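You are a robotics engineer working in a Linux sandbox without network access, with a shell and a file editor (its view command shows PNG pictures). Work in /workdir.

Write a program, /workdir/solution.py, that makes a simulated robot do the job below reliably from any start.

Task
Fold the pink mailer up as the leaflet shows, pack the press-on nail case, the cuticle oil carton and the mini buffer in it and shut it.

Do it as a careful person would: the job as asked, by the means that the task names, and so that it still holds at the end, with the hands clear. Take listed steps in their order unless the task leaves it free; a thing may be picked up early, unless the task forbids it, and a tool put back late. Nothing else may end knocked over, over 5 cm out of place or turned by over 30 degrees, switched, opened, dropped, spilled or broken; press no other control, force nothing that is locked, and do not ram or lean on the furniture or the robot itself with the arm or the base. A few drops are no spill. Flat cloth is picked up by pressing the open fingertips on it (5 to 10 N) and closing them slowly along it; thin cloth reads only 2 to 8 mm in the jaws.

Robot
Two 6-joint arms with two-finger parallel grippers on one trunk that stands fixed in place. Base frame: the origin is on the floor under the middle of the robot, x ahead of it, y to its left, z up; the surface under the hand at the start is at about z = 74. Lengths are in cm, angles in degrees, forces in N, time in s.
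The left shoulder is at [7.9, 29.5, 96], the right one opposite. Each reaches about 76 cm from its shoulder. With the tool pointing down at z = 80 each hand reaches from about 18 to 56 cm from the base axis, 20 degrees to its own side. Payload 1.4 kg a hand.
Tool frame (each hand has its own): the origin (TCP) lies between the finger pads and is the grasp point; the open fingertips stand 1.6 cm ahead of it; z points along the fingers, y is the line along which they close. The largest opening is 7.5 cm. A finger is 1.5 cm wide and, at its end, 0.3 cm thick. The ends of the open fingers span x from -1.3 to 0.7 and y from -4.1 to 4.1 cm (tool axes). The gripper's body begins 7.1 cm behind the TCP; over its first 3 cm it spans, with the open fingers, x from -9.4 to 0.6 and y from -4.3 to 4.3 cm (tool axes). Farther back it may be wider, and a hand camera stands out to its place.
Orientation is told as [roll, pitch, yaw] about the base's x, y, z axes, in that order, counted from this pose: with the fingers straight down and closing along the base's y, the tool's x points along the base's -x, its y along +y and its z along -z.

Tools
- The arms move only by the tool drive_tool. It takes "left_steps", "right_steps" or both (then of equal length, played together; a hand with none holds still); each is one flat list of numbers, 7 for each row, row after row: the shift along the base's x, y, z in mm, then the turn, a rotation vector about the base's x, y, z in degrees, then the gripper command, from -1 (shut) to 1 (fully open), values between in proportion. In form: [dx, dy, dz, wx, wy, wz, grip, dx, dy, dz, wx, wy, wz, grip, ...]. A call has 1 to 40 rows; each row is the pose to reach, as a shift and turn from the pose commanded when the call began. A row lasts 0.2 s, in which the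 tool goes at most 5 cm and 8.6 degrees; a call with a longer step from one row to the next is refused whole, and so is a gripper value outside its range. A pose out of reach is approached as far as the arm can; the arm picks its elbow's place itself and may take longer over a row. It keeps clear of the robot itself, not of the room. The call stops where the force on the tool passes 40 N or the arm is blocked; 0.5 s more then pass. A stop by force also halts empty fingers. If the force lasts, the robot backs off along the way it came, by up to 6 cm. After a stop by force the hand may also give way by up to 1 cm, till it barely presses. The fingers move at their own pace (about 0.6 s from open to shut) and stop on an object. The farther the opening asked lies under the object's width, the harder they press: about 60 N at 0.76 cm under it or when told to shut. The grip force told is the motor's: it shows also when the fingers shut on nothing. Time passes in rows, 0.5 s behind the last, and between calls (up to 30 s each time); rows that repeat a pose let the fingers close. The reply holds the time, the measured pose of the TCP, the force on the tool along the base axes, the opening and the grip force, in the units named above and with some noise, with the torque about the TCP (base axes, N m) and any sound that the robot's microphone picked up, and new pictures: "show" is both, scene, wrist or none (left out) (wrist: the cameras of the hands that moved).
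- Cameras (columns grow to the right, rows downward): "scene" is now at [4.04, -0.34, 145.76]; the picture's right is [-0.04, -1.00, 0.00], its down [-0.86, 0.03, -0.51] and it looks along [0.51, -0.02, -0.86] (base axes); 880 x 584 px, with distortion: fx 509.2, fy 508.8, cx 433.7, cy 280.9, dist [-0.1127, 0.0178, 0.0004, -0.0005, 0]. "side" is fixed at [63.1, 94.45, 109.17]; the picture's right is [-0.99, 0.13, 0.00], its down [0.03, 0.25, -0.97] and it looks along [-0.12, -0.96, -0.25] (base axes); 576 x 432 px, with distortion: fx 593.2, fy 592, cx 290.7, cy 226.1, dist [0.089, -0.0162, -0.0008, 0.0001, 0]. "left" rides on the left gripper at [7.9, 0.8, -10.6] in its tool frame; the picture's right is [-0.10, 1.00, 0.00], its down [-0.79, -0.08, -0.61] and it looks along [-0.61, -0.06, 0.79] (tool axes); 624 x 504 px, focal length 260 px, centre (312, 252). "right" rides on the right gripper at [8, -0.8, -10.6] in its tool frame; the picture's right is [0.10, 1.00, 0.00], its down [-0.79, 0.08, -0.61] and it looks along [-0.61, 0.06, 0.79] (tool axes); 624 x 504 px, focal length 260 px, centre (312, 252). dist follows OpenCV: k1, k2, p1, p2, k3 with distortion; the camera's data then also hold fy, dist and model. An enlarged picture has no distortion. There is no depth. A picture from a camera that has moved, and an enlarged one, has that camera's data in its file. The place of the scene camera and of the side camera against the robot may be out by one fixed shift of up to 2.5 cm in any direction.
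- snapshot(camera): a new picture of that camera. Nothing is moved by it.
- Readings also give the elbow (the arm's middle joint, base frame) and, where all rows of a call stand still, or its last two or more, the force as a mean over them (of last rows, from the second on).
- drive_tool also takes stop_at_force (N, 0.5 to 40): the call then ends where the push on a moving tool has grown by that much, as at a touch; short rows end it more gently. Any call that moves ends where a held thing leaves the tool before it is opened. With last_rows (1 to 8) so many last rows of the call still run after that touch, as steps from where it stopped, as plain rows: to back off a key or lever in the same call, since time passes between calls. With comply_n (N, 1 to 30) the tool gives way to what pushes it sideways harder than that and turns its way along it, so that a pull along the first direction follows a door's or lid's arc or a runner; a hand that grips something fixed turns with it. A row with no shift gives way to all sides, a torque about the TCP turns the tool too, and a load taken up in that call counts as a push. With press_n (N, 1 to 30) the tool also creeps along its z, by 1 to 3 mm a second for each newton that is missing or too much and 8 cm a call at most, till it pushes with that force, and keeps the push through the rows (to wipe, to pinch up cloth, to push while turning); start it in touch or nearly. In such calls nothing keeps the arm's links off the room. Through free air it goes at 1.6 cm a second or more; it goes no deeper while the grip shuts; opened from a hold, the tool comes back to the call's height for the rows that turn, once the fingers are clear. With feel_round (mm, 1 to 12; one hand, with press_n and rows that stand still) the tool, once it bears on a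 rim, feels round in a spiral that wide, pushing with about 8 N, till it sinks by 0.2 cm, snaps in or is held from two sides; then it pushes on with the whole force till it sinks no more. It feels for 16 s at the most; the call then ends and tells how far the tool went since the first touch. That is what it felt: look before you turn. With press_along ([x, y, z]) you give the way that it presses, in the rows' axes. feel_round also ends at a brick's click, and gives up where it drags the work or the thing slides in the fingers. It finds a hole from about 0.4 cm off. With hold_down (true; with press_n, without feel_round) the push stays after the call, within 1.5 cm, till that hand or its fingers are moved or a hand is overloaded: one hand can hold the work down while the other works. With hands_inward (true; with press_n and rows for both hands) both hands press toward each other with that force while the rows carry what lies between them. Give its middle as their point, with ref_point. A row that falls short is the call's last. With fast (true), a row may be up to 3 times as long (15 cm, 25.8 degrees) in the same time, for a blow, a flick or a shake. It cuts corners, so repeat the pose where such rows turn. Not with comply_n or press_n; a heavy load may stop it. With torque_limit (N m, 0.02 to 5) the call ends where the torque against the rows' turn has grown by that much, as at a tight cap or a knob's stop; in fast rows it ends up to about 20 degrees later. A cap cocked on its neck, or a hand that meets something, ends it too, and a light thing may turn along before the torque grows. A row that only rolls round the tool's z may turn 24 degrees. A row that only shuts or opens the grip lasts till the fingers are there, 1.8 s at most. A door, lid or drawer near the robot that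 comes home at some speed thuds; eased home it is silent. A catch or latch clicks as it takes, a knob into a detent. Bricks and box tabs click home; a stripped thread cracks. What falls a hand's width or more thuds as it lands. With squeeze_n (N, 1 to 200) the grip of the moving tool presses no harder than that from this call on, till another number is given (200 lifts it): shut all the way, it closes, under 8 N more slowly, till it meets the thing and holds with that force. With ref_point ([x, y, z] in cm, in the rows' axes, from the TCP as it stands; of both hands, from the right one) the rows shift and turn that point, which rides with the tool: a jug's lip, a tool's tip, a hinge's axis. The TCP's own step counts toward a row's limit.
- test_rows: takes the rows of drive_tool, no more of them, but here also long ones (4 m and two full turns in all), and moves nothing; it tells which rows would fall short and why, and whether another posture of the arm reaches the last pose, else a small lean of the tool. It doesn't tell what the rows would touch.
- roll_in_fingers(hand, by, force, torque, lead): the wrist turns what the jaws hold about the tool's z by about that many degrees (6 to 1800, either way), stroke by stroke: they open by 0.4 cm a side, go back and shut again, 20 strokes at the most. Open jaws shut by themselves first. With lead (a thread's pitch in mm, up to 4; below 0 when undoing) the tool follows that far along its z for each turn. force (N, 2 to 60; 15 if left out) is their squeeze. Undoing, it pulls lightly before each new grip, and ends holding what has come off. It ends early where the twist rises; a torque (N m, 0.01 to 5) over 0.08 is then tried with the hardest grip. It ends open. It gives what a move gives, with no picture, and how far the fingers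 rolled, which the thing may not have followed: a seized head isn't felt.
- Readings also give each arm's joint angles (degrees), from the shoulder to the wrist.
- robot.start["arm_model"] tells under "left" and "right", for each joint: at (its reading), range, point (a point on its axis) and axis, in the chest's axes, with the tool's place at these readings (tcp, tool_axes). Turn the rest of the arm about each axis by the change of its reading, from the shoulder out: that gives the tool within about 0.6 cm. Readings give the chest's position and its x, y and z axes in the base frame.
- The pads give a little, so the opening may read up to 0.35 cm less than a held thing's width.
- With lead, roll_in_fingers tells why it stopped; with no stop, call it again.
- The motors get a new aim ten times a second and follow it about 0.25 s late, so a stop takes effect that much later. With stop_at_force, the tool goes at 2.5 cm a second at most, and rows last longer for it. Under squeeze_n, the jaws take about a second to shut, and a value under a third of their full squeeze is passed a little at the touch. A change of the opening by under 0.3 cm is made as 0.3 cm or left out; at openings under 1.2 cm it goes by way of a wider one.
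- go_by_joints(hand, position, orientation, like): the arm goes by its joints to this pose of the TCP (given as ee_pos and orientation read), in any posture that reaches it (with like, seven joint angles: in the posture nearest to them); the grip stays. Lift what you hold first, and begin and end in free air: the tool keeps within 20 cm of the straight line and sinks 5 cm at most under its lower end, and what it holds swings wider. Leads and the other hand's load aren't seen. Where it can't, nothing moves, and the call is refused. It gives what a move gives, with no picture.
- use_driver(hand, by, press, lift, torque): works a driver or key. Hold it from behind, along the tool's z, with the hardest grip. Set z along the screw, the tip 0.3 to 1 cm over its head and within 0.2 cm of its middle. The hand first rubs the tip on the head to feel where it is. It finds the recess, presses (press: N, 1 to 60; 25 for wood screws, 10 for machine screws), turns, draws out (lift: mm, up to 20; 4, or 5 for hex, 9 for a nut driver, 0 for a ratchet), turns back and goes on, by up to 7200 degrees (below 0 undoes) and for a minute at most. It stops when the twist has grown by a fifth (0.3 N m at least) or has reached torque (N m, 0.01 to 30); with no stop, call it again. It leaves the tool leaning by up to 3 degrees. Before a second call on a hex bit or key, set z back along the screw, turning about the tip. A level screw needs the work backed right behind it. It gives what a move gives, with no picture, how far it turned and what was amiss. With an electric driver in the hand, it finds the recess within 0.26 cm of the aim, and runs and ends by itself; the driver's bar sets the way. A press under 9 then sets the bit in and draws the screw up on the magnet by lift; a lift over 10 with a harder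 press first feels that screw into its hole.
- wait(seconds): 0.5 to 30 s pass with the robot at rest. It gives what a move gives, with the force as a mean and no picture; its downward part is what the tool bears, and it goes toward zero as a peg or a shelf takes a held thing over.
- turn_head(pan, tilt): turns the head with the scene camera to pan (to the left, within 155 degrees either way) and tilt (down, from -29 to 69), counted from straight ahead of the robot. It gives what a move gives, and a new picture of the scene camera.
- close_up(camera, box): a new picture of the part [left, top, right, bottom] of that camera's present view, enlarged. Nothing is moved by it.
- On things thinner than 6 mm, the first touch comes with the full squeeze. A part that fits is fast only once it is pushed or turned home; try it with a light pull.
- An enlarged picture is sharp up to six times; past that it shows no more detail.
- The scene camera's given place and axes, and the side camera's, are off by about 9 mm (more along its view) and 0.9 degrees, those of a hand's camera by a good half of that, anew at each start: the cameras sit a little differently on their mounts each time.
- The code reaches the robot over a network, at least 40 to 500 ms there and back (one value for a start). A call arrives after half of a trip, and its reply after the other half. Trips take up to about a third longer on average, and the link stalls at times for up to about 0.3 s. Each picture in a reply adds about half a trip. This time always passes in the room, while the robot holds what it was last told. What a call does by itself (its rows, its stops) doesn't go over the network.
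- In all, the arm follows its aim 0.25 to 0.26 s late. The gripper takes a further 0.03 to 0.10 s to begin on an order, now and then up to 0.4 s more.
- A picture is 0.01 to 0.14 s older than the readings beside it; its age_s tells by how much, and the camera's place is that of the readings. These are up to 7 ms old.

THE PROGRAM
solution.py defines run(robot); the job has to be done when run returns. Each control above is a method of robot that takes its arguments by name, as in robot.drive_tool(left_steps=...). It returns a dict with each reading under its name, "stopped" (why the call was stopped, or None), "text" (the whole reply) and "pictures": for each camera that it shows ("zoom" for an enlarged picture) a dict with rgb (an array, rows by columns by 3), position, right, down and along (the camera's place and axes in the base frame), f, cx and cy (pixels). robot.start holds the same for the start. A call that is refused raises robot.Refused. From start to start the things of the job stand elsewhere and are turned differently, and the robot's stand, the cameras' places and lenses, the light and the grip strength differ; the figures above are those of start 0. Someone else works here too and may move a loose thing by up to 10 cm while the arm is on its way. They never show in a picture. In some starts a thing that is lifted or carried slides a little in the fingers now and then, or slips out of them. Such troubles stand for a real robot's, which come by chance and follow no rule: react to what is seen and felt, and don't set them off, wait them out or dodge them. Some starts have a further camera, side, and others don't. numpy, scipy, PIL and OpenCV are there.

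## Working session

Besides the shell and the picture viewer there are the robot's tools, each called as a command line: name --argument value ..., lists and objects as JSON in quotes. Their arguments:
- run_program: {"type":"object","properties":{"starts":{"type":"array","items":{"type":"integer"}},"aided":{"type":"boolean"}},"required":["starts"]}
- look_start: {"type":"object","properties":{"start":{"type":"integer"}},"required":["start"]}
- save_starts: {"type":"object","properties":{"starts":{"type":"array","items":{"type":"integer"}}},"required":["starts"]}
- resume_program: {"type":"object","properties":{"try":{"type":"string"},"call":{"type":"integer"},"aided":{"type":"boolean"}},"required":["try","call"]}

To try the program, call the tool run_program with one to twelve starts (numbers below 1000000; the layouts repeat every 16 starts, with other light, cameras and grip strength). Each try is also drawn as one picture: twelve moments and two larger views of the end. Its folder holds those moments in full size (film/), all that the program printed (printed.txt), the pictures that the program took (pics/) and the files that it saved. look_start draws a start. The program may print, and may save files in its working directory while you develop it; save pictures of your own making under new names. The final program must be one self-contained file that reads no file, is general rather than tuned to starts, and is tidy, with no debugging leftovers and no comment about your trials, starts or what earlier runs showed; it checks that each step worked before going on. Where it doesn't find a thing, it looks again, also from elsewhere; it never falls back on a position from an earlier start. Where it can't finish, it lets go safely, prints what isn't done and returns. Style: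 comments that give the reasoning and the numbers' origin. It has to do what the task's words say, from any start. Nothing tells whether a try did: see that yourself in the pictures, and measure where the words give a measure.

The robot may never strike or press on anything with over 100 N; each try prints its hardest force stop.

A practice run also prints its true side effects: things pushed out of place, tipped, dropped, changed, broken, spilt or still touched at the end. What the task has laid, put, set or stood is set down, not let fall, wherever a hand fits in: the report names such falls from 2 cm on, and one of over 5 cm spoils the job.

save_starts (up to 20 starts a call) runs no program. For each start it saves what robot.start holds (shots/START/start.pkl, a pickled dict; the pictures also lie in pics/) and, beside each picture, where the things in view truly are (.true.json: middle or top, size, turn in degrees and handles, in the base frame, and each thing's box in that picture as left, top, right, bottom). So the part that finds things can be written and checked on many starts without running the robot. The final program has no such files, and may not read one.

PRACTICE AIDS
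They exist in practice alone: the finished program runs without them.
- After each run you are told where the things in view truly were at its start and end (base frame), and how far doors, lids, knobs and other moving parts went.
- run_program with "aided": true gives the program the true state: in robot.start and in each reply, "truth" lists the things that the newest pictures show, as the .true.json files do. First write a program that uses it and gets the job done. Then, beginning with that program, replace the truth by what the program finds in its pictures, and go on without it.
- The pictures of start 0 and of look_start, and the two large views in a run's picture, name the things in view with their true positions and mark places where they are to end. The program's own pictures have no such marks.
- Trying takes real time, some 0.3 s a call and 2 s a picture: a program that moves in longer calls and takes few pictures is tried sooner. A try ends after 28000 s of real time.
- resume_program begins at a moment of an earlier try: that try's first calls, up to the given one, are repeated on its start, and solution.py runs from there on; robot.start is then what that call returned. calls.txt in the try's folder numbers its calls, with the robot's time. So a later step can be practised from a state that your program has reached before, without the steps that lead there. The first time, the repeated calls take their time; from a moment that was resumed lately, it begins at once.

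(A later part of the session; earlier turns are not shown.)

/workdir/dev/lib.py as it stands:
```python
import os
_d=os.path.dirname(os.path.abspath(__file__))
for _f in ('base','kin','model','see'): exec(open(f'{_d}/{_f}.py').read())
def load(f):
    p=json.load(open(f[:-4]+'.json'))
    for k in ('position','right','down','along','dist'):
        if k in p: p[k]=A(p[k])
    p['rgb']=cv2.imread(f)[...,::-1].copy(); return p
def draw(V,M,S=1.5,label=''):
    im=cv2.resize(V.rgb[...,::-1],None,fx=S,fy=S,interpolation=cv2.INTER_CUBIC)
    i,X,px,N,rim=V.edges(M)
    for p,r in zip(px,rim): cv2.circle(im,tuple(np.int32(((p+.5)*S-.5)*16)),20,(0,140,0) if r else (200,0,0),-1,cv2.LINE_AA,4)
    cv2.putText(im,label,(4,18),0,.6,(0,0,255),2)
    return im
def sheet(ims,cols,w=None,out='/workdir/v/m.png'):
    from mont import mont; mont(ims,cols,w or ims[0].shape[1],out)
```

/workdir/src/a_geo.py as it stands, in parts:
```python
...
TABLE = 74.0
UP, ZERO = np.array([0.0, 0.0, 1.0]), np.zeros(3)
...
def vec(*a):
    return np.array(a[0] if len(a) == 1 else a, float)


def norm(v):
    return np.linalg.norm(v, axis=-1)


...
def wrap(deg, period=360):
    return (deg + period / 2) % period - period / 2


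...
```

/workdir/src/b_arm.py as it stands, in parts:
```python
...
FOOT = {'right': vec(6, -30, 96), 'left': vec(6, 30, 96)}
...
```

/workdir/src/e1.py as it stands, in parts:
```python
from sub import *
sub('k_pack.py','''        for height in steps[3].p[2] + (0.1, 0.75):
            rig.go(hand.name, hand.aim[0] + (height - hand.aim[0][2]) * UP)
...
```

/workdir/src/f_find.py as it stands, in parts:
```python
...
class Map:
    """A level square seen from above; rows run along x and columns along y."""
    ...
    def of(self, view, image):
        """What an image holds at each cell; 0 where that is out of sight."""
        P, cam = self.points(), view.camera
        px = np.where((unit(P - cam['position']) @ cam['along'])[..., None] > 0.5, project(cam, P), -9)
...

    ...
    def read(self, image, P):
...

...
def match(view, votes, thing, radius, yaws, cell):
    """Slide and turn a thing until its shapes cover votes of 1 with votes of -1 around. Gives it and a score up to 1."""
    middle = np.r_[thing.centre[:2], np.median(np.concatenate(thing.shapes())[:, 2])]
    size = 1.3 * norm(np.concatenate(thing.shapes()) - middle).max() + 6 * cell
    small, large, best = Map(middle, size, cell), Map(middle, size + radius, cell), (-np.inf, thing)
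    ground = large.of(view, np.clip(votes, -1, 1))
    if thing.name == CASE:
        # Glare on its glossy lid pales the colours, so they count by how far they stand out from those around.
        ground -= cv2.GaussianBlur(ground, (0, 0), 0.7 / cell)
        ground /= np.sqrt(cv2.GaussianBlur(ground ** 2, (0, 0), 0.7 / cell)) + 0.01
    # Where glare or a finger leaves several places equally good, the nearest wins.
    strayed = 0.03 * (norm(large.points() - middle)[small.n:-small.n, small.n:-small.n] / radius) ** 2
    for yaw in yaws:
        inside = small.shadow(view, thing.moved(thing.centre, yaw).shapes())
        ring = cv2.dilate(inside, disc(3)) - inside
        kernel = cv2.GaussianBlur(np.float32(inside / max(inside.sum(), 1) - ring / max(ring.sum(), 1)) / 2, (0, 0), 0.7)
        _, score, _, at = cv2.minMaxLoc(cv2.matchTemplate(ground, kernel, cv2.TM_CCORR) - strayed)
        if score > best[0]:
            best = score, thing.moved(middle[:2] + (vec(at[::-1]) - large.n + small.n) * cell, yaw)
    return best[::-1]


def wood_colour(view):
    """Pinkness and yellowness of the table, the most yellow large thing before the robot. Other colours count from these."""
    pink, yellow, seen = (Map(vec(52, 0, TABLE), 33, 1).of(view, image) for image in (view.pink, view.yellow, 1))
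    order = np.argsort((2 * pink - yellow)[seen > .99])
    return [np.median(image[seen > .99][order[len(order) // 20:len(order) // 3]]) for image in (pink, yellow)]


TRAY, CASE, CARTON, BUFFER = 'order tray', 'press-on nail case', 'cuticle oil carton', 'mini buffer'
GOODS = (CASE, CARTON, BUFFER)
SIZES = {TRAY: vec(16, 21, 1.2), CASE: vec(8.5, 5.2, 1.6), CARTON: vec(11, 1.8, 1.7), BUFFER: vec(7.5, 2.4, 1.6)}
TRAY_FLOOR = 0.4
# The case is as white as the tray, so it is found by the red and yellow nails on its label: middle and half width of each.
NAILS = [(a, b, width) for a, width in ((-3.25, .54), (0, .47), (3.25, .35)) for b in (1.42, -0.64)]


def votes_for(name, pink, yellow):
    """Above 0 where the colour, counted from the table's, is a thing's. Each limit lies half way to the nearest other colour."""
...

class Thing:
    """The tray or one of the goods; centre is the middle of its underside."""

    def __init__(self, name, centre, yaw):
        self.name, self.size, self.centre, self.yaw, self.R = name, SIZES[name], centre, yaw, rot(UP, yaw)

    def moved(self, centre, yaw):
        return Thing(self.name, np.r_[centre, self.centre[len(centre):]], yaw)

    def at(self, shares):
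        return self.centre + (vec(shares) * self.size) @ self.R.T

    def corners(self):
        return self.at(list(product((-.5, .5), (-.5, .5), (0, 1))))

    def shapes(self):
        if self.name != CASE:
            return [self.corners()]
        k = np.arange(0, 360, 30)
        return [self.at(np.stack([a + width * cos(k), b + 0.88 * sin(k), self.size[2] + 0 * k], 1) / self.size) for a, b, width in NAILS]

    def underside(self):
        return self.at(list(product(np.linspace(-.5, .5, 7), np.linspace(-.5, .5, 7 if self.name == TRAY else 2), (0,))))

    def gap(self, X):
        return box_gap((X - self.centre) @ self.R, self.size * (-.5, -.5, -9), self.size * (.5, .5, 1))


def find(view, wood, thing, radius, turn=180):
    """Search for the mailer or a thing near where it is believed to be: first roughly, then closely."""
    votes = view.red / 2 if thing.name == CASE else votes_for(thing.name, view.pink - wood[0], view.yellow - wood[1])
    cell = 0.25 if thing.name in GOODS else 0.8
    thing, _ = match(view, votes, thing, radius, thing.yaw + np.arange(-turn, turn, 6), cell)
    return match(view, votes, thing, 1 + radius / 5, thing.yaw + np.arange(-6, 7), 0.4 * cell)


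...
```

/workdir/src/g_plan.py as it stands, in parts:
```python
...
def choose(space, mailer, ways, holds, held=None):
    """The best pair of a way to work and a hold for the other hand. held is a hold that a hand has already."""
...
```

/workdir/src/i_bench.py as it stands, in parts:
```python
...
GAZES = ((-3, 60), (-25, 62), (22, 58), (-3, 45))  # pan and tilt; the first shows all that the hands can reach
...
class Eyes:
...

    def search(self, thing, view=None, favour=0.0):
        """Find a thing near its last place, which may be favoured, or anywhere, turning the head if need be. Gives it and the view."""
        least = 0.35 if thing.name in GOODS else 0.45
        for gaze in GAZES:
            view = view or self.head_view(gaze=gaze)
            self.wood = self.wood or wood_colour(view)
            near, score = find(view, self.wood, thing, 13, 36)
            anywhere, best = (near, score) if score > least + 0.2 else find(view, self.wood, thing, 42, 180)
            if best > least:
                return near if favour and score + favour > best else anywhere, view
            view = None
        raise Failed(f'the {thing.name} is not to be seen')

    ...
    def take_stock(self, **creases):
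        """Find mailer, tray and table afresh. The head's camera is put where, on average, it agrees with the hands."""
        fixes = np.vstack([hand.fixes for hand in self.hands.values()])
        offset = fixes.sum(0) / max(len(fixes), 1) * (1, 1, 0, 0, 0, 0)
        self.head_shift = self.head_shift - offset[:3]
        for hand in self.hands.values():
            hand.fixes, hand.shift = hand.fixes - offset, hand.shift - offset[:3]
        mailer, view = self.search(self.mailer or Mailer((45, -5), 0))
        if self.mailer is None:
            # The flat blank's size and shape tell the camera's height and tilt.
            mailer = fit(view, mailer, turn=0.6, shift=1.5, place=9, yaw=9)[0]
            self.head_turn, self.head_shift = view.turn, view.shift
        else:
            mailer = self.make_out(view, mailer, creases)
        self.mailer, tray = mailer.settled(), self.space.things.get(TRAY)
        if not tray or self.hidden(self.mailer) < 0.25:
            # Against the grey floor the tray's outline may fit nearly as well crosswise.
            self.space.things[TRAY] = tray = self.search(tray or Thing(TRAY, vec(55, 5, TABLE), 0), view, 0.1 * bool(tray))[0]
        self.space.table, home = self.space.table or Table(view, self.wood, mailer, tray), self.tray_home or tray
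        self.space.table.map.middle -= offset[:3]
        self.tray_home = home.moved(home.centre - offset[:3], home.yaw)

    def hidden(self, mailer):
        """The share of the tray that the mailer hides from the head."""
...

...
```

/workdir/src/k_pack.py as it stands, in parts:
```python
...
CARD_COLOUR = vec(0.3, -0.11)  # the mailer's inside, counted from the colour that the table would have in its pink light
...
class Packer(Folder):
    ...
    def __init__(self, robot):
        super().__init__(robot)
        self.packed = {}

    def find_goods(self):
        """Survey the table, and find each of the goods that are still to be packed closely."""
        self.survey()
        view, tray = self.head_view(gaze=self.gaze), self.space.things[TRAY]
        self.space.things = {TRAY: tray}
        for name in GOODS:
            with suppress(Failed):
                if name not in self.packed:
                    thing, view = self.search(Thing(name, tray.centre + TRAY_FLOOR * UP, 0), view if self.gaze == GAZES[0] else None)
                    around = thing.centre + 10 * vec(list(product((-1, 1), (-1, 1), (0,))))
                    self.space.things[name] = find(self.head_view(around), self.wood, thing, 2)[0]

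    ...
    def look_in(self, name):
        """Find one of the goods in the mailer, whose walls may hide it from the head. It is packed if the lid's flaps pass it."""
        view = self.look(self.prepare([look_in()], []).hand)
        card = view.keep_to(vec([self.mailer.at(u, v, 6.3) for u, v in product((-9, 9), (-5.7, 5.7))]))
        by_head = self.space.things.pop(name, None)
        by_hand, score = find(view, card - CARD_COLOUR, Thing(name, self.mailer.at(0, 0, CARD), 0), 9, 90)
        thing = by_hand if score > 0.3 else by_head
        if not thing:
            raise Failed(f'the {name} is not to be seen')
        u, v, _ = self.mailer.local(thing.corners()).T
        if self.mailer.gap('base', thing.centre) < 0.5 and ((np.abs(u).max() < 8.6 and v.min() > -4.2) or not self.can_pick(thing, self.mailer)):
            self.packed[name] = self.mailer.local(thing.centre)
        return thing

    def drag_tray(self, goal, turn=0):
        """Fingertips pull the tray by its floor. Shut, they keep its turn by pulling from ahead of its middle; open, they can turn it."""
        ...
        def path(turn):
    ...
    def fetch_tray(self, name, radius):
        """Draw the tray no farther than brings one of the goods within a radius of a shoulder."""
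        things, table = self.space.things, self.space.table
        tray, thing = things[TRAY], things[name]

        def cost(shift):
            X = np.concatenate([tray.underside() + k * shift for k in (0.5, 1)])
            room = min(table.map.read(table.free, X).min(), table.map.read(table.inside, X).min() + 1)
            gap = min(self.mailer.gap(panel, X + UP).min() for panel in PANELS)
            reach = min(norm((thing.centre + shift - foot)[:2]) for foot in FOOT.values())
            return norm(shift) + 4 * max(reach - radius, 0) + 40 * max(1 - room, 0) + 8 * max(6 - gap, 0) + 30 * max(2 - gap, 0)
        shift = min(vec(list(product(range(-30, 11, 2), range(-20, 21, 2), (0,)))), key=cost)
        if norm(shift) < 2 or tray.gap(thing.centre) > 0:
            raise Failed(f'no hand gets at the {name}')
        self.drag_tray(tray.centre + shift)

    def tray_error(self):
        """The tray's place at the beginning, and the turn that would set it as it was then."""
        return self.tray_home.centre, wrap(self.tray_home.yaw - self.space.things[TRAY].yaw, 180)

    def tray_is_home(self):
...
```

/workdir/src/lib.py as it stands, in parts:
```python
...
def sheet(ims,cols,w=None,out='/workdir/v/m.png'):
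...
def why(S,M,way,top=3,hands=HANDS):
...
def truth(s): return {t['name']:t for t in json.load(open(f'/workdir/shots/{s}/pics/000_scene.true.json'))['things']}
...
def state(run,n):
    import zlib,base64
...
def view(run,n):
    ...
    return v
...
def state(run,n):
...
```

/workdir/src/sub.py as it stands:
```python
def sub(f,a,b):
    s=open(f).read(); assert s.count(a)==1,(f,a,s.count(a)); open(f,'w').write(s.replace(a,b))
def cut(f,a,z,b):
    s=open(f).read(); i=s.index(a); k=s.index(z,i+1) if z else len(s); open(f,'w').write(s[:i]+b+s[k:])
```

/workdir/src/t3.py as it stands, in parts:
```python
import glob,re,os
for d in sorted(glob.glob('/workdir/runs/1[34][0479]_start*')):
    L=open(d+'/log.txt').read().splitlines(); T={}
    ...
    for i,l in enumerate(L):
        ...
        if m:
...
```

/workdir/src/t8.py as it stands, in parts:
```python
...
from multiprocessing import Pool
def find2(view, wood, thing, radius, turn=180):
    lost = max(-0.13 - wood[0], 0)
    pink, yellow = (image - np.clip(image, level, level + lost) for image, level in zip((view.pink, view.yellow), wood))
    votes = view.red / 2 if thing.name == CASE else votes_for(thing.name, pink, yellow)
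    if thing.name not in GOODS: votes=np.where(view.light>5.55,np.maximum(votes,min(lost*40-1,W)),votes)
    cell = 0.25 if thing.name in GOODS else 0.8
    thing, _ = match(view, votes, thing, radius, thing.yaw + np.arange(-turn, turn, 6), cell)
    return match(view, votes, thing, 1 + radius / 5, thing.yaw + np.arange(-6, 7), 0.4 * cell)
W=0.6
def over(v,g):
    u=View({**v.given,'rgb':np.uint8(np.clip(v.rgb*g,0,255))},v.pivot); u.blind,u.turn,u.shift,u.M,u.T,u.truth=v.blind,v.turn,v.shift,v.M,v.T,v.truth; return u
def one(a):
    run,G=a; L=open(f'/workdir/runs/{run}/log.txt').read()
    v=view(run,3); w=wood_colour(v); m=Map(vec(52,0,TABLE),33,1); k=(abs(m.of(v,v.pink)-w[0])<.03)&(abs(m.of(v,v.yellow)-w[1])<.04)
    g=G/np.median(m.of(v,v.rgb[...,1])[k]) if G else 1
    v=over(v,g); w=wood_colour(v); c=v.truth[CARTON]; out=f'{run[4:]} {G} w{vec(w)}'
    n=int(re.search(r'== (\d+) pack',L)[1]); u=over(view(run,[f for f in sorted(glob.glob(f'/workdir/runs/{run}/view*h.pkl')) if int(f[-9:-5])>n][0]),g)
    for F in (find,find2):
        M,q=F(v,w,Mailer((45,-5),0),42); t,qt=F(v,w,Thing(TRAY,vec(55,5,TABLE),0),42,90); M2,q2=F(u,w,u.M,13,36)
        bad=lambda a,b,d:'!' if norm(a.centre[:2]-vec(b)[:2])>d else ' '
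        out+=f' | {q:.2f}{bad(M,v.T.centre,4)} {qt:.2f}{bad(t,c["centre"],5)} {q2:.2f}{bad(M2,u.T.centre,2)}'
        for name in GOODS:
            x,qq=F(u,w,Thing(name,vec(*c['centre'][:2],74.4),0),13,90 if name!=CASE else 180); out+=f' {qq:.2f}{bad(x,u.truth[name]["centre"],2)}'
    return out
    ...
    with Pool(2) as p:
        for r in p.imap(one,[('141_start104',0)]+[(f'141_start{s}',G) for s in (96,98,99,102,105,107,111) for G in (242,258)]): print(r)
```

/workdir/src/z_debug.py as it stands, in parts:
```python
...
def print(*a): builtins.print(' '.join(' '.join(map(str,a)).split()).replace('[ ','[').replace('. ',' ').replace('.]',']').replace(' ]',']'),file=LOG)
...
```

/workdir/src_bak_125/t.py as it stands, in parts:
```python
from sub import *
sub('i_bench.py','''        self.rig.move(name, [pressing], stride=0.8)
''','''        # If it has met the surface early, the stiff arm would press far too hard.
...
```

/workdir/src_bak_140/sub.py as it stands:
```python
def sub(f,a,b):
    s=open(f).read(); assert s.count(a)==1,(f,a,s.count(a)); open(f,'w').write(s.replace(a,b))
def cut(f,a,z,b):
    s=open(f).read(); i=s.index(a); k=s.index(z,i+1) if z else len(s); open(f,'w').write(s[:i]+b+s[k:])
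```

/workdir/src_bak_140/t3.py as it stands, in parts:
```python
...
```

```bash
cd /workdir/src; cp f_find.py /tmp/f_old.py; cat > e2.py <<'E'
from sub import *
sub('f_find.py','''    """Pinkness and yellowness of the table, the most yellow large thing before the robot. Other colours count from these."""
    pink, yellow, seen = (Map(vec(52, 0, TABLE), 33, 1).of(view, image) for image in (view.pink, view.yellow, 1))
    order = np.argsort((2 * pink - yellow)[seen > .99])
    return [np.median(image[seen > .99][order[len(order) // 20:len(order) // 3]]) for image in (pink, yellow)]
''','''    """Pinkness, yellowness and red channel of the table, the most yellow large thing before the robot. Other colours count from it."""
    pink, yellow, red, seen = (Map(vec(52, 0, TABLE), 33, 1).of(view, image) for image in (view.pink, view.yellow, view.rgb[..., 0], 1))
    order = np.argsort((2 * pink - yellow)[seen > .99])
    return [np.median(image[seen > .99][order[len(order) // 20:len(order) // 3]]) for image in (pink, yellow, red)]
''')
sub('f_find.py','''class Thing:
''','''def bleached_votes(name, pink, yellow):
    """Where too much light has cut a channel off, only a tinge of each colour is left. It counts from white, which card may be too."""
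    tinges = {TRAY: np.minimum(.12 - yellow, .04 - pink), CARTON: -pink - .07, BUFFER: np.minimum(pink - .03, .04 - yellow)}
    return tinges.get(name, pink + .035) / .03


class Thing:
''')
sub('f_find.py','''    votes = view.red / 2 if thing.name == CASE else votes_for(thing.name, view.pink - wood[0], view.yellow - wood[1])
''','''    if thing.name == CASE:
        votes = view.red / 2
    elif wood[2] < CUT_OFF:
        votes = votes_for(thing.name, view.pink - wood[0], view.yellow - wood[1])
    else:
        votes = np.where(view.rgb.max(-1) < CUT_OFF, votes_for(thing.name, view.pink - USUAL_WOOD[0], view.yellow - USUAL_WOOD[1]),
                         bleached_votes(thing.name, view.pink, view.yellow))
''')
sub('f_find.py','''TRAY_FLOOR = 0.4
''','''TRAY_FLOOR = 0.4
# A channel this bright is cut off. If the table is, its colour tells nothing, and the one that it has in white light stands in.
CUT_OFF, USUAL_WOOD = 250, (-0.09, 0.32)
''')
sub('k_pack.py',"find(view, card - CARD_COLOUR,","find(view, (*(card - CARD_COLOUR), 0),")
s=open('t8.py').read()
s=s[:s.index('def find2')]+"def find2(v,w,*a): return find(v,(*w[:2],0),*a)\n"+s[s.index('def over'):]
s=s.replace('(find,find2)','(find2,find)').replace('(242,258)','(226,242,258)').replace('{vec(w)}','{w[2]:.0f}')
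open('t8.py','w').write(s)
E
python3 e2.py; time python3 t8.py
```

```text
start104 0 w254 | 0.54  0.49! 0.37  0.41  0.12  0.10! | 0.71  0.64  0.85  0.41  0.38  0.61 
start96 226 w251 | 0.92  0.70  0.86  0.54  0.78  0.61  | 0.81  0.66  0.77  0.54  0.77  0.71 
start96 242 w255 | 0.83  0.70  0.79  0.53  0.61  0.24  | 0.81  0.69  0.73  0.53  0.76  0.65 
start96 258 w255 | 0.43  0.63  0.73  0.46  0.44  0.02! | 0.74  0.71  0.80  0.46  0.72  0.62 
start98 226 w255 | 0.89  0.72  0.82  0.63  0.80  0.67  | 0.90  0.57  0.74  0.63  0.70  0.68 
start98 242 w255 | 0.87  0.63  0.67  0.57  0.55  0.26  | 0.89  0.62  0.73  0.57  0.43  0.74 
start98 258 w255 | 0.76  0.37  0.53! 0.48  0.35  0.00! | 0.79  0.68  0.66  0.48  0.52  0.69 
start99 226 w251 | 0.89  0.73  0.77  0.62  0.76  0.77  | 0.82  0.61  0.74  0.62  0.76  0.78 
start99 242 w255 | 0.80  0.60  0.64  0.52  0.41  0.21  | 0.79  0.63  0.70  0.52  0.62  0.76 
start99 258 w255 | 0.60  0.49  0.58  0.50  0.31  0.06  | 0.67  0.67  0.66  0.50  0.47  0.74 
start102 226 w255 | 0.82  0.70  0.81  0.51  0.70  0.63  | 0.77  0.49  0.82  0.51  0.31  0.62 
start102 242 w255 | 0.71  0.35! 0.62  0.43  0.33  0.25  | 0.79  0.59  0.89  0.43  0.44  0.66 
start102 258 w255 | 0.60  0.51! 0.56! 0.43  0.16  0.11  | 0.70  0.64  0.90  0.43  0.50  0.36 
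start105 226 w255 | 0.88  0.75  0.79  0.63  0.68  0.50  | 0.92  0.48  0.82  0.63  0.70  0.36 
start105 242 w255 | 0.87  0.50  0.59  0.53  0.34  0.30  | 0.86  0.58  0.80  0.53  0.53! 0.68 
start105 258 w255 | 0.74  0.33! 0.51! 0.48  0.24  0.08! | 0.82  0.64  0.71  0.48  0.38! 0.72 
start107 226 w253 | 0.58  0.74  0.83  0.55  0.75  0.72  | 0.55  0.65  0.84  0.55  0.59  0.74 
start107 242 w255 | 0.55  0.40  0.67  0.47  0.43  0.38  | 0.58  0.68  0.86  0.47  0.58  0.73 
start107 258 w255 | 0.47  0.36! 0.62  0.43  0.27  0.11  | 0.54  0.75  0.87  0.43  0.51  0.75 
start111 226 w255 | 0.81  0.72  0.76  0.61  0.74  0.68  | 0.81  0.52  0.84  0.61  0.61  0.63 
start111 242 w255 | 0.72  0.35! 0.49  0.55  0.49  0.36  | 0.77  0.60  0.85  0.55  0.65  0.72 
start111 258 w255 | 0.65  0.46! 0.47  0.48  0.37  0.16! | 0.73  0.65  0.86  0.48  0.59  0.70 
real	0m11.111s
user	0m20.734s
sys	0m0.398s
```

```bash
cd /workdir/src; cat > e2.py <<'E'
from sub import *
sub('f_find.py','''Pinkness, yellowness and red channel of''','''Pinkness, yellowness and green channel of''')
sub('f_find.py','''pink, yellow, red, seen = (Map(vec(52, 0, TABLE), 33, 1).of(view, image) for image in (view.pink, view.yellow, view.rgb[..., 0], 1))''','''pink, yellow, green, seen = (Map(vec(52, 0, TABLE), 33, 1).of(view, image) for image in (view.pink, view.yellow, view.rgb[..., 1], 1))''')
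sub('f_find.py','''(pink, yellow, red)]''','''(pink, yellow, green)]''')
sub('f_find.py','''# A channel this bright is cut off. If the table is, its colour tells nothing, and the one that it has in white light stands in.
CUT_OFF, USUAL_WOOD = 250, (-0.09, 0.32)
''','''# When the table's green is this bright, tray and card are cut off at white, and the table's colour in white light stands in for its own.
BLEACHING, USUAL_WOOD = 232, (-0.09, 0.32)
''')
sub('f_find.py','wood[2] < CUT_OFF','wood[2] < BLEACHING')
sub('f_find.py','view.rgb.max(-1) < CUT_OFF','view.rgb.max(-1) < 250')
sub('i_bench.py',"""            near, score = find(view, self.wood, thing, 13, 36)
            anywhere, best = (near, score) if score > least + 0.2 else find(view, self.wood, thing, 42, 180)
            if best > least:
                return near if favour and score + favour > best else anywhere, view
""","""            near, score = find(view, self.wood, thing, radius, 36)
            anywhere, best = (near, score) if score > least + 0.2 * (not likely) else find(view, self.wood, thing, 42, 180)
            if best > least:
                return near if likely and score + 0.1 > best else anywhere, view
""")
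sub('i_bench.py',"""    def search(self, thing, view=None, favour=0.0):
        \"\"\"Find a thing near its last place, which may be favoured, or anywhere, turning the head if need be. Gives it and the view.\"\"\"
        least = 0.35 if thing.name in GOODS else 0.45
""","""    def search(self, thing, view=None, likely=False):
        \"\"\"Find a thing near a place, which is favoured if likely, or anywhere, turning the head if need be. Gives it and the view.\"\"\"
        least, radius = (0.35, 9) if thing.name in GOODS else (0.45, 13)
""")
sub('i_bench.py',"view, 0.1 * bool(tray))[0]","view, bool(tray))[0]")
sub('k_pack.py',"""                    thing, view = self.search(Thing(name, tray.centre + TRAY_FLOOR * UP, 0), view if self.gaze == GAZES[0] else None)
""","""                    in_tray = Thing(name, tray.centre + TRAY_FLOOR * UP, tray.yaw)
                    thing, view = self.search(in_tray, view if self.gaze == GAZES[0] else None, name != CASE)
""")
E
python3 e2.py; cat > t7.py <<'E'
from lib import *
import glob,re
from multiprocessing import Pool
def one(d):
    run=os.path.basename(d); L=open(d+'/log.txt').read(); out=[]
    fs=sorted(glob.glob(d+'/view*h.pkl'))
    for n,name in re.findall(r'== (\d+) pack the (.*?) \(',L)[:4]:
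        n=int(n); j=state(run,n); f=[f for f in fs if int(f[-9:-5])>n]
        if not f: continue
        v=view(run,f[0]); j.wood=wood_colour(view(run,fs[0]))
        try: tray=j.search(j.space.things[TRAY],v,run!='141_start104')[0] if j.hidden(j.mailer)<.25 else j.space.things[TRAY]
        except AttributeError: out.append('tray?'); continue
        for g in GOODS:
            if g not in j.packed:
                try:
                    t=j.search(Thing(g,tray.centre+TRAY_FLOOR*UP,tray.yaw),v,g!=CASE)[0]; e=norm(t.centre[:2]-v.truth[g]['centre'][:2])
                    if e>1.6 or abs(wrap(t.yaw-v.truth[g]['yaw'],180))>8: out.append(f'{n}{g[-6:]} {e:.1f}')
                except AttributeError: out.append(f'{n}{g[-6:]}?')
    gs=[]
    for h in 'lr':
        W=[wood_colour(view(run,f)) for f in sorted(glob.glob(d+f'/view*{h}.pkl'))[::3]]
        if W: gs.append(round(float(sorted(W,key=lambda w:2*w[0]-w[1])[len(W)//5][2])))
    return f'{run[-6:]} {out} {gs}' if out or max(gs)>222 else ''
if __name__=='__main__':
    cv2.setNumThreads(1)
    with Pool(2) as p: print('\n'.join(r for r in p.imap(one,sorted(glob.glob('/workdir/runs/1[34][0147]_start*'))) if r))
E
time python3 t7.py
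```

```text
tart48 [] [200, 234]
tart52 ['510l case 1.9'] [161, 159]
tart56 ['tray?', 'tray?', 'tray?'] [181, 184]
tart60 [] [228, 171]
tart72 ['489l case?'] [158, 202]
tart74 ['tray?'] [167, 204]
tart95 ['tray?'] [173, 187]
art102 ['456l case 1.6', '464l case 1.6', '472l case 1.6', '480l case 1.6'] [141, 140]
real	0m28.910s
user	0m47.001s
sys	0m1.841s
```

```bash
cd /workdir/src; cat > t9.py <<'E'
from lib import *
import glob,re
ims=[]
for run in ('134_start56','137_start74','140_start95'):
    d='/workdir/runs/'+run; L=open(d+'/log.txt').read(); fs=sorted(glob.glob(d+'/view*h.pkl')); w=wood_colour(view(run,fs[0])); first=True
    for n,name in re.findall(r'== (\d+) pack the (.*?) \(',L)[:4]:
        n=int(n); j=state(run,n); v=view(run,[f for f in fs if int(f[-9:-5])>n][0]); t=j.space.things[TRAY]
        a,b=find(v,w,t,13,36)[1],find(v,(*w[:2],0),t,13,36)[1]; print(run,n,round(a,2),round(b,2),round(j.hidden(j.mailer),2))
        if a<.45 and first:
            first=False; votes=votes_for(TRAY,v.pink-w[0],v.yellow-w[1]) if w[2]<232 else np.where(v.rgb.max(-1)<250,votes_for(TRAY,v.pink+.09,v.yellow-.32),bleached_votes(TRAY,v.pink,v.yellow))
            ims+=[np.hstack([v.rgb[100:380,180:520,::-1],np.uint8(np.dstack([votes.clip(-1,1)*127+127]*3))[100:380,180:520]])]
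sheet(ims,2,600)
E
python3 t9.py
```

```text
134_start56 483 0.38 0.43 0.14
134_start56 511 0.38 0.43 0.14
134_start56 527 0.38 0.43 0.14
134_start56 562 0.45 0.46 0.14
137_start74 614 0.65 0.65 0.1
137_start74 634 0.45 0.45 0.0
137_start74 664 0.5 0.5 0.0
137_start74 695 0.54 0.54 0.0
140_start95 532 0.7 0.7 0.08
140_start95 554 0.44 0.44 0.0
140_start95 584 0.49 0.49 0.0
140_start95 615 0.52 0.52 0.0
```

View /workdir/v/m.png

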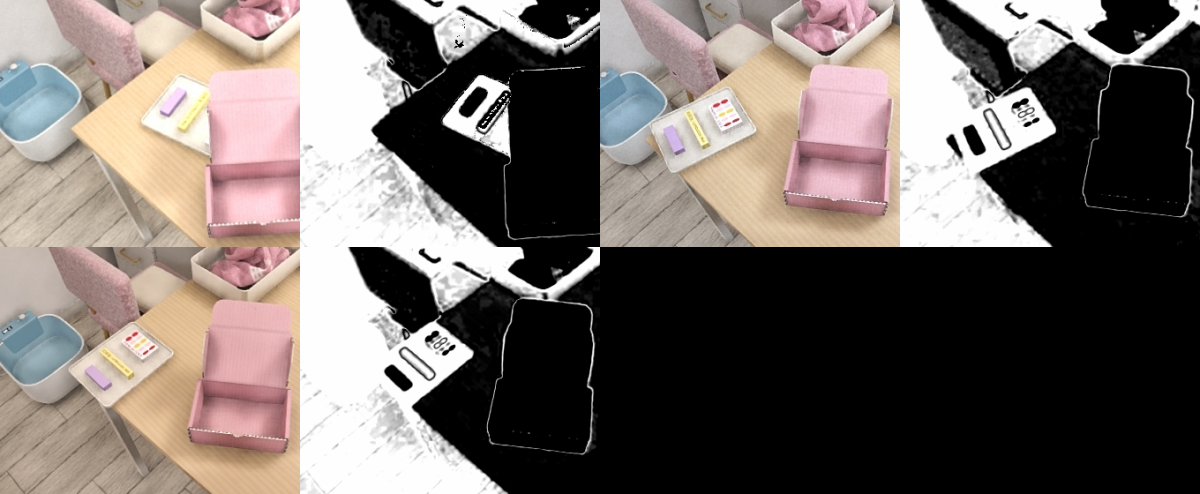

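```bash
cd /workdir/src; cat > e2.py <<'E'
from sub import *
sub('i_bench.py',"least, radius = (0.35, 9) if thing.name in GOODS else (0.45, 13)","least, radius = (0.35, 9) if thing.name in GOODS else (0.3 if likely else 0.45, 13)")
E
python3 e2.py; cat >> lib.py <<'E'
def with_goods(run,n):
    import re
    j=state(run,n); b=open(f'/workdir/runs/{run}/log.txt').read().split(f'== {n} ')[1]; g=re.findall(r'goods (.*)',b)[0]
    for key,nm in (('tray',TRAY),('case',CASE),('carton',CARTON),('buffer',BUFFER)):
        x=re.search(key+r'\[(\S+) (\S+) (\S+)\](\S+)',g)
        if x: j.space.things[nm]=Thing(nm,j.mailer.at(*map(float,x.groups()[:3])),float(x[4])+j.mailer.yaw)
        else: j.space.things.pop(nm,None)
    return j
E
cat > t7.py <<'E'
from lib import *
j=with_goods('141_start102',464); t=j.space.things[TRAY]; print(t.centre,t.yaw,j.space.bias)
class X(Exception): pass
def prep(ways,holds):
    p=choose(j.space,j.mailer,ways,holds); print('  room',p and (round(p.room,1),p.hand)); j.ways=ways; raise X
j.prepare=prep; d0=j.drag_tray
j.drag_tray=lambda g:(print(g-t.centre,end=''),d0(g))
try: j.fetch_tray(CASE,49)
except X: why(j.space,j.mailer,j.ways[0],2)
for s in ((-14,4),(-12,6),(-16,0),(-12,12),(-6,2),(-12,-8)):
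    try: j.drag_tray(t.centre+(*s,0))
    except X: pass
E
time python3 t7.py; sed -n 1,204p g_plan.py | sed -n '1,60p;120,204p'
```

```text
[69.59  2.58 74.  ] -25.58848803529868 {'left': array([0.58, 1.02, 0.32, 2.24, 0.19, 0.83]), 'right': array([-0.2 , -0.18,  0.18,  0.89,  1.08, -1.9 ])}
[ -8. -20.   0.]  room None
   l 6282 z [ 0.3  0.7 -0.7] x [ 0.9 -0.4 -0. ] [0.   2.67] lid -1.7@6[  8   0 -12.] thing2 -1.5@4[-1  0  1.] thing1 -1.0@2[0 0 1.]
   l 6286 z [ 0.3  0.7 -0.7] x [ 0.9 -0.4 -0. ] [0. 4.] thing2 -1.8@4[0 0 1.] lid -1.4@6[  8   0 -12.] thing1 -1.0@2[0 0 1.]
   r 4653 z [-0.7  0.3 -0.7] x [ 0.  -0.9 -0.4] [-2.5 -8. ] reach -2.0@0 tuck -2.0@4[ -4   0 -18.] wingR -1.6@5[  8   0 -12.]
   r 4631 z [-0.7  0.3 -0.7] x [-0.4 -0.9  0. ] [-2.5 -8. ] lid -2.1@3[  8   0 -12.] wingL -1.5@1[  8   0 -12.] tuck -1.3@2arm
[-14.   4.   0.]  room (np.float64(2.1), 'left')
[-12.   6.   0.]  room (np.float64(2.1), 'left')
[-16.   0.   0.]  room (np.float64(2.1), 'left')
[-12.  12.   0.]  room (np.float64(2.1), 'left')
[-6.  2.  0.]  room (np.float64(2.1), 'left')
[-12.  -8.   0.]  room (np.float64(1.5), 'left')
# ---------------------------------------------------------------- planning

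ROOMY = 2.5                                      # more clearance than this is no better
CHEST = vec(-50, -50, 78.5), vec(17.1, 50, 86.4)  # the plate under the arms, and the centimetre round it that the robot guards
TRUNK = vec(-50, -7, 0), vec(8.5, 7, 80)          # the column under it
PARKED = {name: fk(name, vec(-25, 0, 75, 68, 90, 0)) for name in HANDS}  # high at the sides, out of the head's view
# A hand is steered by its fingertips, so a gap counts for more there than at the wrist. They may touch what they work on.
WORTH = np.r_[np.interp(BALLS[:, 2], (-8, 1.6), (1, 3)), np.ones(9)]
BULK = np.flatnonzero(np.r_[(BALLS[:, 3] > 1) | (BALLS[:, 2] > 1), np.ones(9)])  # the balls that can meet the other arm
AT_WORK = np.r_[np.where(BALLS[:, 2] > -3, 9, 0), np.zeros(9)]
PINCHING = np.where(np.arange(len(WORTH)) < FINGER_BALLS, 9, 0)


def ball_gaps(X, r, Y, s):
    """The least gap between each set of balls X[i] and the balls Y."""
    squares = dot(X, X)[..., None] + dot(Y, Y) - 2 * X @ Y.T
    return (np.sqrt(np.maximum(squares, 0)) - s - r[:, None]).min((-1, -2))


def worry(room):
    """The cost of a clearance. Added up, these costs keep one narrow place from excusing another."""
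    return 3 * np.exp(-np.clip(room, -9, 9) / 1.5)


def brace(steps):
    """A hand that presses the mailer down also pushes against half of the other's level push, or it would be dragged along."""
    return -0.5 * np.reshape([step.push + 0 * step.p for step in steps[2:]], (-1, 3)).mean(0) * (1, 1, 0)


class Space:
    """Where an arm may be: inside its limits, and clear of robot, table, mailer and whatever else stands there."""

    def __init__(self):
        self.table, self.things, self.loads, self.cramped = None, {}, {}, []
        self.bias = {name: np.zeros(6) for name in HANDS}

    def commanded(self, hand, P, R, push):
        """The joint angles that the robot is asked for. It is these that it keeps in range and clear of itself."""
        q = ik(hand, P, R)[0] - self.bias[hand]
        return q + give(hand, q, push + 0 * P)

    def bulk(self, hand, P, R, jaws, push):
        X, r, _ = body(hand, *fk(hand, self.commanded(hand, P, R, push)), jaws)
        return np.float32(X[:, BULK]), np.float32(r[BULK])

    def reach(self, hand, P, R, push=ZERO):
        """The room to the joints' limits, 5 degrees to the centimetre."""
        room = (ik(hand, P, R, self.bias[hand])[1] - 3) / 5
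        if push.any():
            q = self.commanded(hand, P, R, 1.2 * push)
            room = np.minimum(room, np.minimum(q - RANGES[:, 0], RANGES[:, 1] - q).min(-1) / 5 + 1.5)
        return room

    def gap(self, X, mailer, way=None):
        """How far points are from the table, the mailer and the low things. Panels that lie flat are part of the table."""
        gaps = {name: mailer.gap(name, X) for name in PANELS if mailer.outline(name)[:, 2].max() > TABLE + 0.7}
        gaps.update({name: thing.gap(X) for name, thing in self.things.items()}, table=X[..., 2] - TABLE)
        return np.min([gap + (way.allowance(name) if way else 0) for name, gap in gaps.items()], 0)

    def room(self, hand, P, R, jaws, mailer, way=None, other=None):
    return spin(arm_plane(heading)[0] * lean[:, None]) @ spin(np.outer(roll, UP)) @ axes(-UP, vec(1, 0, 0)), lean


class Way:
    """A piece of work and the ways to do it. steps(mailer, turn, spot) gives its poses, for one choice or for many.

    held_for is the number of steps that need the other hand's hold, and after is a way that the same hand takes first.
    """

    def __init__(self, steps, turned, spots, touching=(), pinched=None, cost=0.0, held_for=None, after=None):
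        self.steps, self.touching, self.pinched, self.held_for, self.after = steps, touching, pinched, held_for, after
        self.turn, self.cost = np.repeat(turned[0], len(spots), 0), np.add.outer(turned[1], cost + np.zeros(len(spots))).ravel()
        self.spot = np.tile(vec(spots), (len(turned[0]), 1))

    def allowance(self, name):
        return PINCHING if name == self.pinched else AT_WORK * (name in self.touching)


class Plan:
    """One way, the hand that takes it, and the other hand's hold."""

    def __init__(self, way, i, hand, hold, room, score):
        self.way, self.i, self.hand, self.hold, self.room, self.score = way, i, hand, hold, room, score

    def steps(self, mailer):
        return list(self.way.steps(mailer, self.way.turn[self.i], self.way.spot[self.i]))


def alone(space, mailer, way, hand, other=None, like=None):
    """The best way for one hand beside the balls of the other arm, with the tool turned much like a given one."""
    steps = list(way.steps(mailer, way.turn, way.spot))
    room = space.rate(hand, steps, way, other)
    score = -worry(room) - way.cost - (0 if like is None else norm(rotvec(steps[0].R @ like.T)) / 60)
    i = np.argmax(np.where(room > 0, score, room - 99))
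    return Plan(way, i, hand, None, room[i], score[i])


def hold_options(space, mailer, holds, hand, states, held):
    """The holds that have room in all these states of the mailer, cheapest first: cost, room, way, number, pose, jaws and push."""
    options = []
    for hold in holds:
        if hold.after and alone(space, mailer, hold.after, hand).room < 0.5:
            continue
        first, second, *_, last = hold.steps(mailer, hold.turn, hold.spot)
        room = space.rate(hand, [first, second] + [last._replace(mailer=state) for state in states], hold)
        cost = hold.cost + worry(room) - 0.8 * (np.arange(len(room)) == held.i if held and held.way is hold and held.hand == hand else 0)
        options += [(cost[j], room[j], hold, j, last.p[j], last.R[j], last.jaws, last.push) for j in np.flatnonzero(room > -0.5)]
    return sorted(options, key=lambda option: option[0])[:400]


def choose(space, mailer, ways, holds, held=None):
    """The best pair of a way to work and a hold for the other hand. held is a hold that a hand has already."""
    best = None

    def beats(cost):
        return -cost > (best.score + 0.03 if best else -99)
    for way, hand in product(ways, HANDS):
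        steps = list(way.steps(mailer, way.turn, way.spot))
        room = space.rate(hand, steps, way)
        cost, steps = way.cost + worry(room), steps[:way.held_for]
        order = [i for i in np.argsort(cost) if room[i] > -0.5 and beats(cost[i])]
        # The cheapest choices are much alike, and may all be in the holder's way.
        order = order[:15] + order[15:215:1 + len(order[15:215]) // 45]
        if order and not holds:
            best = Plan(way, order[0], hand, None, room[order[0]], -cost[order[0]])
        options = order and hold_options(space, mailer, holds, OTHER[hand], [steps[k].mailer for k in (0, len(steps) // 2, -1)], held)
        if not options:
            continue
        costs, rooms, kinds, numbers, P, R, jaws, pushes = map(np.array, zip(*options))
        # The arms have to stay apart both as they are and as they are commanded.
        holder = [space.bulk(OTHER[hand], P, R, jaws, led * (pushes + brace(steps) * (pushes[:, 2:] < -15))) for led in (0, 1)]
        for i in order:
            j = np.flatnonzero(beats(costs + cost[i] + worry(4)))
            if len(j):
                *poses, push = map(np.array, zip(*[(step.p[i], step.R[i], step.jaws, (step.push + 0 * step.p)[i]) for step in steps]))
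                gaps = np.min([ball_gaps(Y[j], r, space.bulk(hand, *poses, led * push)[0].reshape(-1, 3), np.tile(r, len(steps))) - 1.2 - 0.8 * led
                               for led, (Y, r) in enumerate(holder)], 0)
                total = cost[i] + costs[j] + worry(np.minimum(gaps - 1, 4))
                k = np.argmin(total)
                if beats(total[k]):
                    hold = Plan(kinds[j[k]], numbers[j[k]], OTHER[hand], None, rooms[j[k]], 0)
                    best = Plan(way, i, hand, hold, min(room[i], hold.room, gaps[k]), -total[k])
    return best


real	2m9.500s
user	2m7.033s
sys	0m0.453s
```

```bash
cd /workdir/src; cat > e2.py <<'E'
from sub import *
sub('k_pack.py',"""        \"\"\"Draw the tray no farther than brings one of the goods within a radius of a shoulder.\"\"\"
""","""        \"\"\"Draw the tray no farther than brings one of the goods within a radius of the shoulder on its side of the mailer.\"\"\"
""")
sub('k_pack.py',"""        tray, thing = things[TRAY], things[name]
""","""        tray, thing = things[TRAY], things[name]
        foot = FOOT['left' if tray.centre[1] > self.mailer.centre[1] else 'right']
""")
sub('k_pack.py',"""            reach = min(norm((thing.centre + shift - foot)[:2]) for foot in FOOT.values())
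""","""            reach = norm((thing.centre + shift - foot)[:2])
            shunned = sum(max(10 - norm(shift - tried), 0) for tried in self.cramped_shifts)
""")
sub('k_pack.py',"+ 40 * max(1 - room, 0) + 8 * max(6 - gap, 0) + 30 * max(2 - gap, 0)","+ 50 * max(1 - room, 0) + 16 * max(6 - gap, 0) + 3 * shunned")
sub('k_pack.py',"""        self.drag_tray(tray.centre + shift)
""","""        try:
            self.drag_tray(tray.centre + shift)
        except Cramped:
            self.cramped_shifts.append(shift)
            raise
""")
sub('k_pack.py',"""        self.packed = {}
""","""        self.packed, self.cramped_shifts = {}, []
""")
E
python3 e2.py; sed -i 's/1\[34\]\[0479\]/141/' t3.py; python3 t3.py | cut -c1-200; ./tt2 141_start103 701 719; echo; ./tt2 141_start99 644 662; ls ../runs/141_start103/fit07*
```

```text
141_103 None 72/74 137 -2.6,7.6,o5.3,F2 | -3.1,8.5,o6.3,F1 | -3.1,8.8,o6.3,F8 | -3,8,o2.9,F20 37/35
141_105 None 71/70 128 -3.6,7.6,o4.6,F1 | -3.6,8.5,o5.6,F1 | -3.8,8.5,o5.5,F6 | -3.7,7.6,o2.1,F20 92/91
141_106 None 72/73 134 -3.5,7.7,o4.0,F1 | -3.8,8.2,o5.1,F0 | -3.7,8.1,o5.1,F2 | -3.7,6.8,o1.7,F15 90/91
141_107 None 72/71 127 -3.7,7.6,o4.2,F1 | -3.9,8.4,o5.3,F1 | -3.9,8.3,o5.3,F5 | -3.5,6.5,o1.9,F11 92/91
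141_108 None 72/73 128 -3.2,7.6,o4.8,F1 | -3,8.2,o5.8,F2 | -3.5,8,o5.7,F3 | -2.8,7.1,o2.3,F10 93/91
141_109 None 72/75 130 -3.1,7.5,o4.8,F2 | -3.1,8.3,o5.8,F1 | -3.6,8,o5.7,F2 | -2.8,7,o2.3,F10 91/91
141_111 None 71/72 131 -3.3,7.7,o4.6,F1 | -3.5,8.4,o5.6,F3 | -3.5,8.1,o5.6,F3 | -3,7.1,o2.2,F10 92/91
141_96 None 72/71 134 -2.9,7.4,o5.0,F1 | -3.1,8.3,o6.0,F2 | -3.1,8.2,o6.0,F2 | -2.7,6.9,o2.6,F10 91/91
141_98 None 72/73 133 -2.9,7.6,o4.9,F2 | -3.2,8.6,o6.0,F1 | -3.3,8.3,o6.0,F4 | -3.2,6.8,o2.5,F13 91/91
141_99 None 71/73 132 -3.4,7.4,o4.9,F1 | -3.6,8.4,o5.7,F1 | -3.6,8.3,o5.7,F2 | -3.6,7.2,o2.3,F14 90/91
702 l [-9.7 -4.4 9.5] [0.1 0.1 1] [-0 1 -0] F[0 -0 -3] o0.0
703 l [-18.1 -52.6 37.4] [0.2 0.4 -0] [-0 -0 -0] F[-5 0 3] o7.51
706 r [0.6 -0.2 9.6] [-0.6 -0.5 0.3] [-1 2 -0] p[0 -0 -4] F[4 5 4] o3.4
707 r [0.6 -0.6 8.9] [-0.6 -0.8 -0.1] [-2 2 0] p[-1 -1 -4] F[5 5 6] o3.77
708 r [0.6 -1.4 7.7] [-0.6 -0.4 0.4] [-1 1 -0] p[-2 -2 -6] F[5 5 4] o3.89
709 r [0.3 -2.1 6.9] [-0.3 -0.1 0.4] [1 1 0] p[-3 -2 -6] F[5 6 4] o4.07
711 r [0.2 -2.6 7.6] [-0.2 -0.5 0.1] [-2 0 0] p[-0 -1 -4] F[-4 -3 2] o5.33
712 r [0.2 -3.1 8.5] [-0.2 -0.8 0.5] [-2 0 0] p[0 -1 -4] F[-7 -1 1] o6.33
713 r [0.4 -3.1 8.8] [-0.4 -0.7 0.4] [-1 1 1] p[0 -1 -5] F[-1 1 8] o6.33
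714 r [0.9 -3 8] [-0.8 0.4 -0.9] [3 2 -1] p[0 0 -8] F[7 2 20] o2.85
715 r [0.9 -3.2 7.7] [-0.9 0.6 -1.3] [3 2 -1] p[-0 1 -10] F[9 3 23] o2.89
716 r [0.2 -4.3 7.9] [-0.2 0.2 -1.5] [0 0 -1] p[-0 0 -9] F[9 1 20] o0.0
717 r [0.7 -4.2 7.2] [-0.7 0.2 -0.8] [-1 1 -1] p[0 0 -21] F[8 1 30] o0.0
718 r [0.7 -3.9 18] [-0 -0.3 0.2] [-1 0 -0] F[-1 1 -4] o0.0
719 r [13.9 32.5 37.6] [-0 0.1 -0.2] [0 -0 -0] F[-2 -0 -3] o7.44

644 r [-0 -0.2 11.5] [0 -0.2 0] [0 1 1] p[1 1 -1] F[4 6 1] o3.4
646 l [-9.2 -4.2 10.1] [-0.1 -0 0.5] [-0 1 -0] F[1 -1 -3] o0.0
647 l [-18.3 -49.4 37.4] [0.2 -0.2 0] [0 0 0] F[-5 2 4] o7.5
650 r [0.8 -1.1 9.7] [-0.7 -0 0.6] [-0 2 -0] p[-0 0 -4] F[8 5 4] o3.42
651 r [0.3 -2 8.6] [-0.3 -0.2 0.1] [-0 1 0] p[-1 -0 -3] F[6 6 2] o3.7
652 r [-0.1 -2.6 7.6] [0.1 -0.1 -0.1] [0 0 0] p[-1 -1 -3] F[7 7 3] o3.97
654 r [0.1 -3.4 7.4] [-0.1 -0.1 0.7] [-0 0 -0] p[-0 -1 -4] F[-7 -4 1] o4.9
655 r [0.1 -3.6 8.4] [-0.1 -0.5 0.8] [-2 1 1] p[0 -1 -4] F[-7 -2 1] o5.7
656 r [0.1 -3.6 8.3] [-0.1 -0.5 0.9] [-2 1 1] p[-0 -1 -5] F[-7 -1 2] o5.68
657 r [0.7 -3.6 7.2] [-0.7 0.7 -0.1] [3 1 -1] p[-0 0 -7] F[3 1 14] o2.26
658 r [0.7 -3.6 6.8] [-0.6 0.7 -0.4] [2 2 -1] p[0 1 -9] F[8 1 15] o2.28
659 r [0.6 -3.1 6.8] [-0.5 -0.9 -0.3] [-2 1 0] p[-0 0 -9] F[8 4 14] o0.0
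660 r [0.8 -3 6.5] [-0.7 -0.9 -0.1] [-3 2 0] p[0 0 -21] F[2 2 26] o0.0
661 r [0.6 -2.7 17.2] [0.2 -0.2 0.3] [-0 1 -0] F[-1 -0 -3] o0.0
662 r [13.8 34.6 37.5] [-0.1 0.3 -0] [0 -0 -1] F[-0 -0 -4] o7.47
../runs/141_start103/fit0705.jpg
../runs/141_start103/fit0705h.jpg
../runs/141_start103/fit0721h.jpg
../runs/141_start103/fit0723h.jpg
../runs/141_start103/fit0725h.jpg
../runs/141_start103/fit0727h.jpg
../runs/141_start103/fit0729h.jpg
../runs/141_start103/fit0731h.jpg
../runs/141_start103/fit0733h.jpg
../runs/141_start103/fit0735h.jpg
../runs/141_start103/fit0737h.jpg
```

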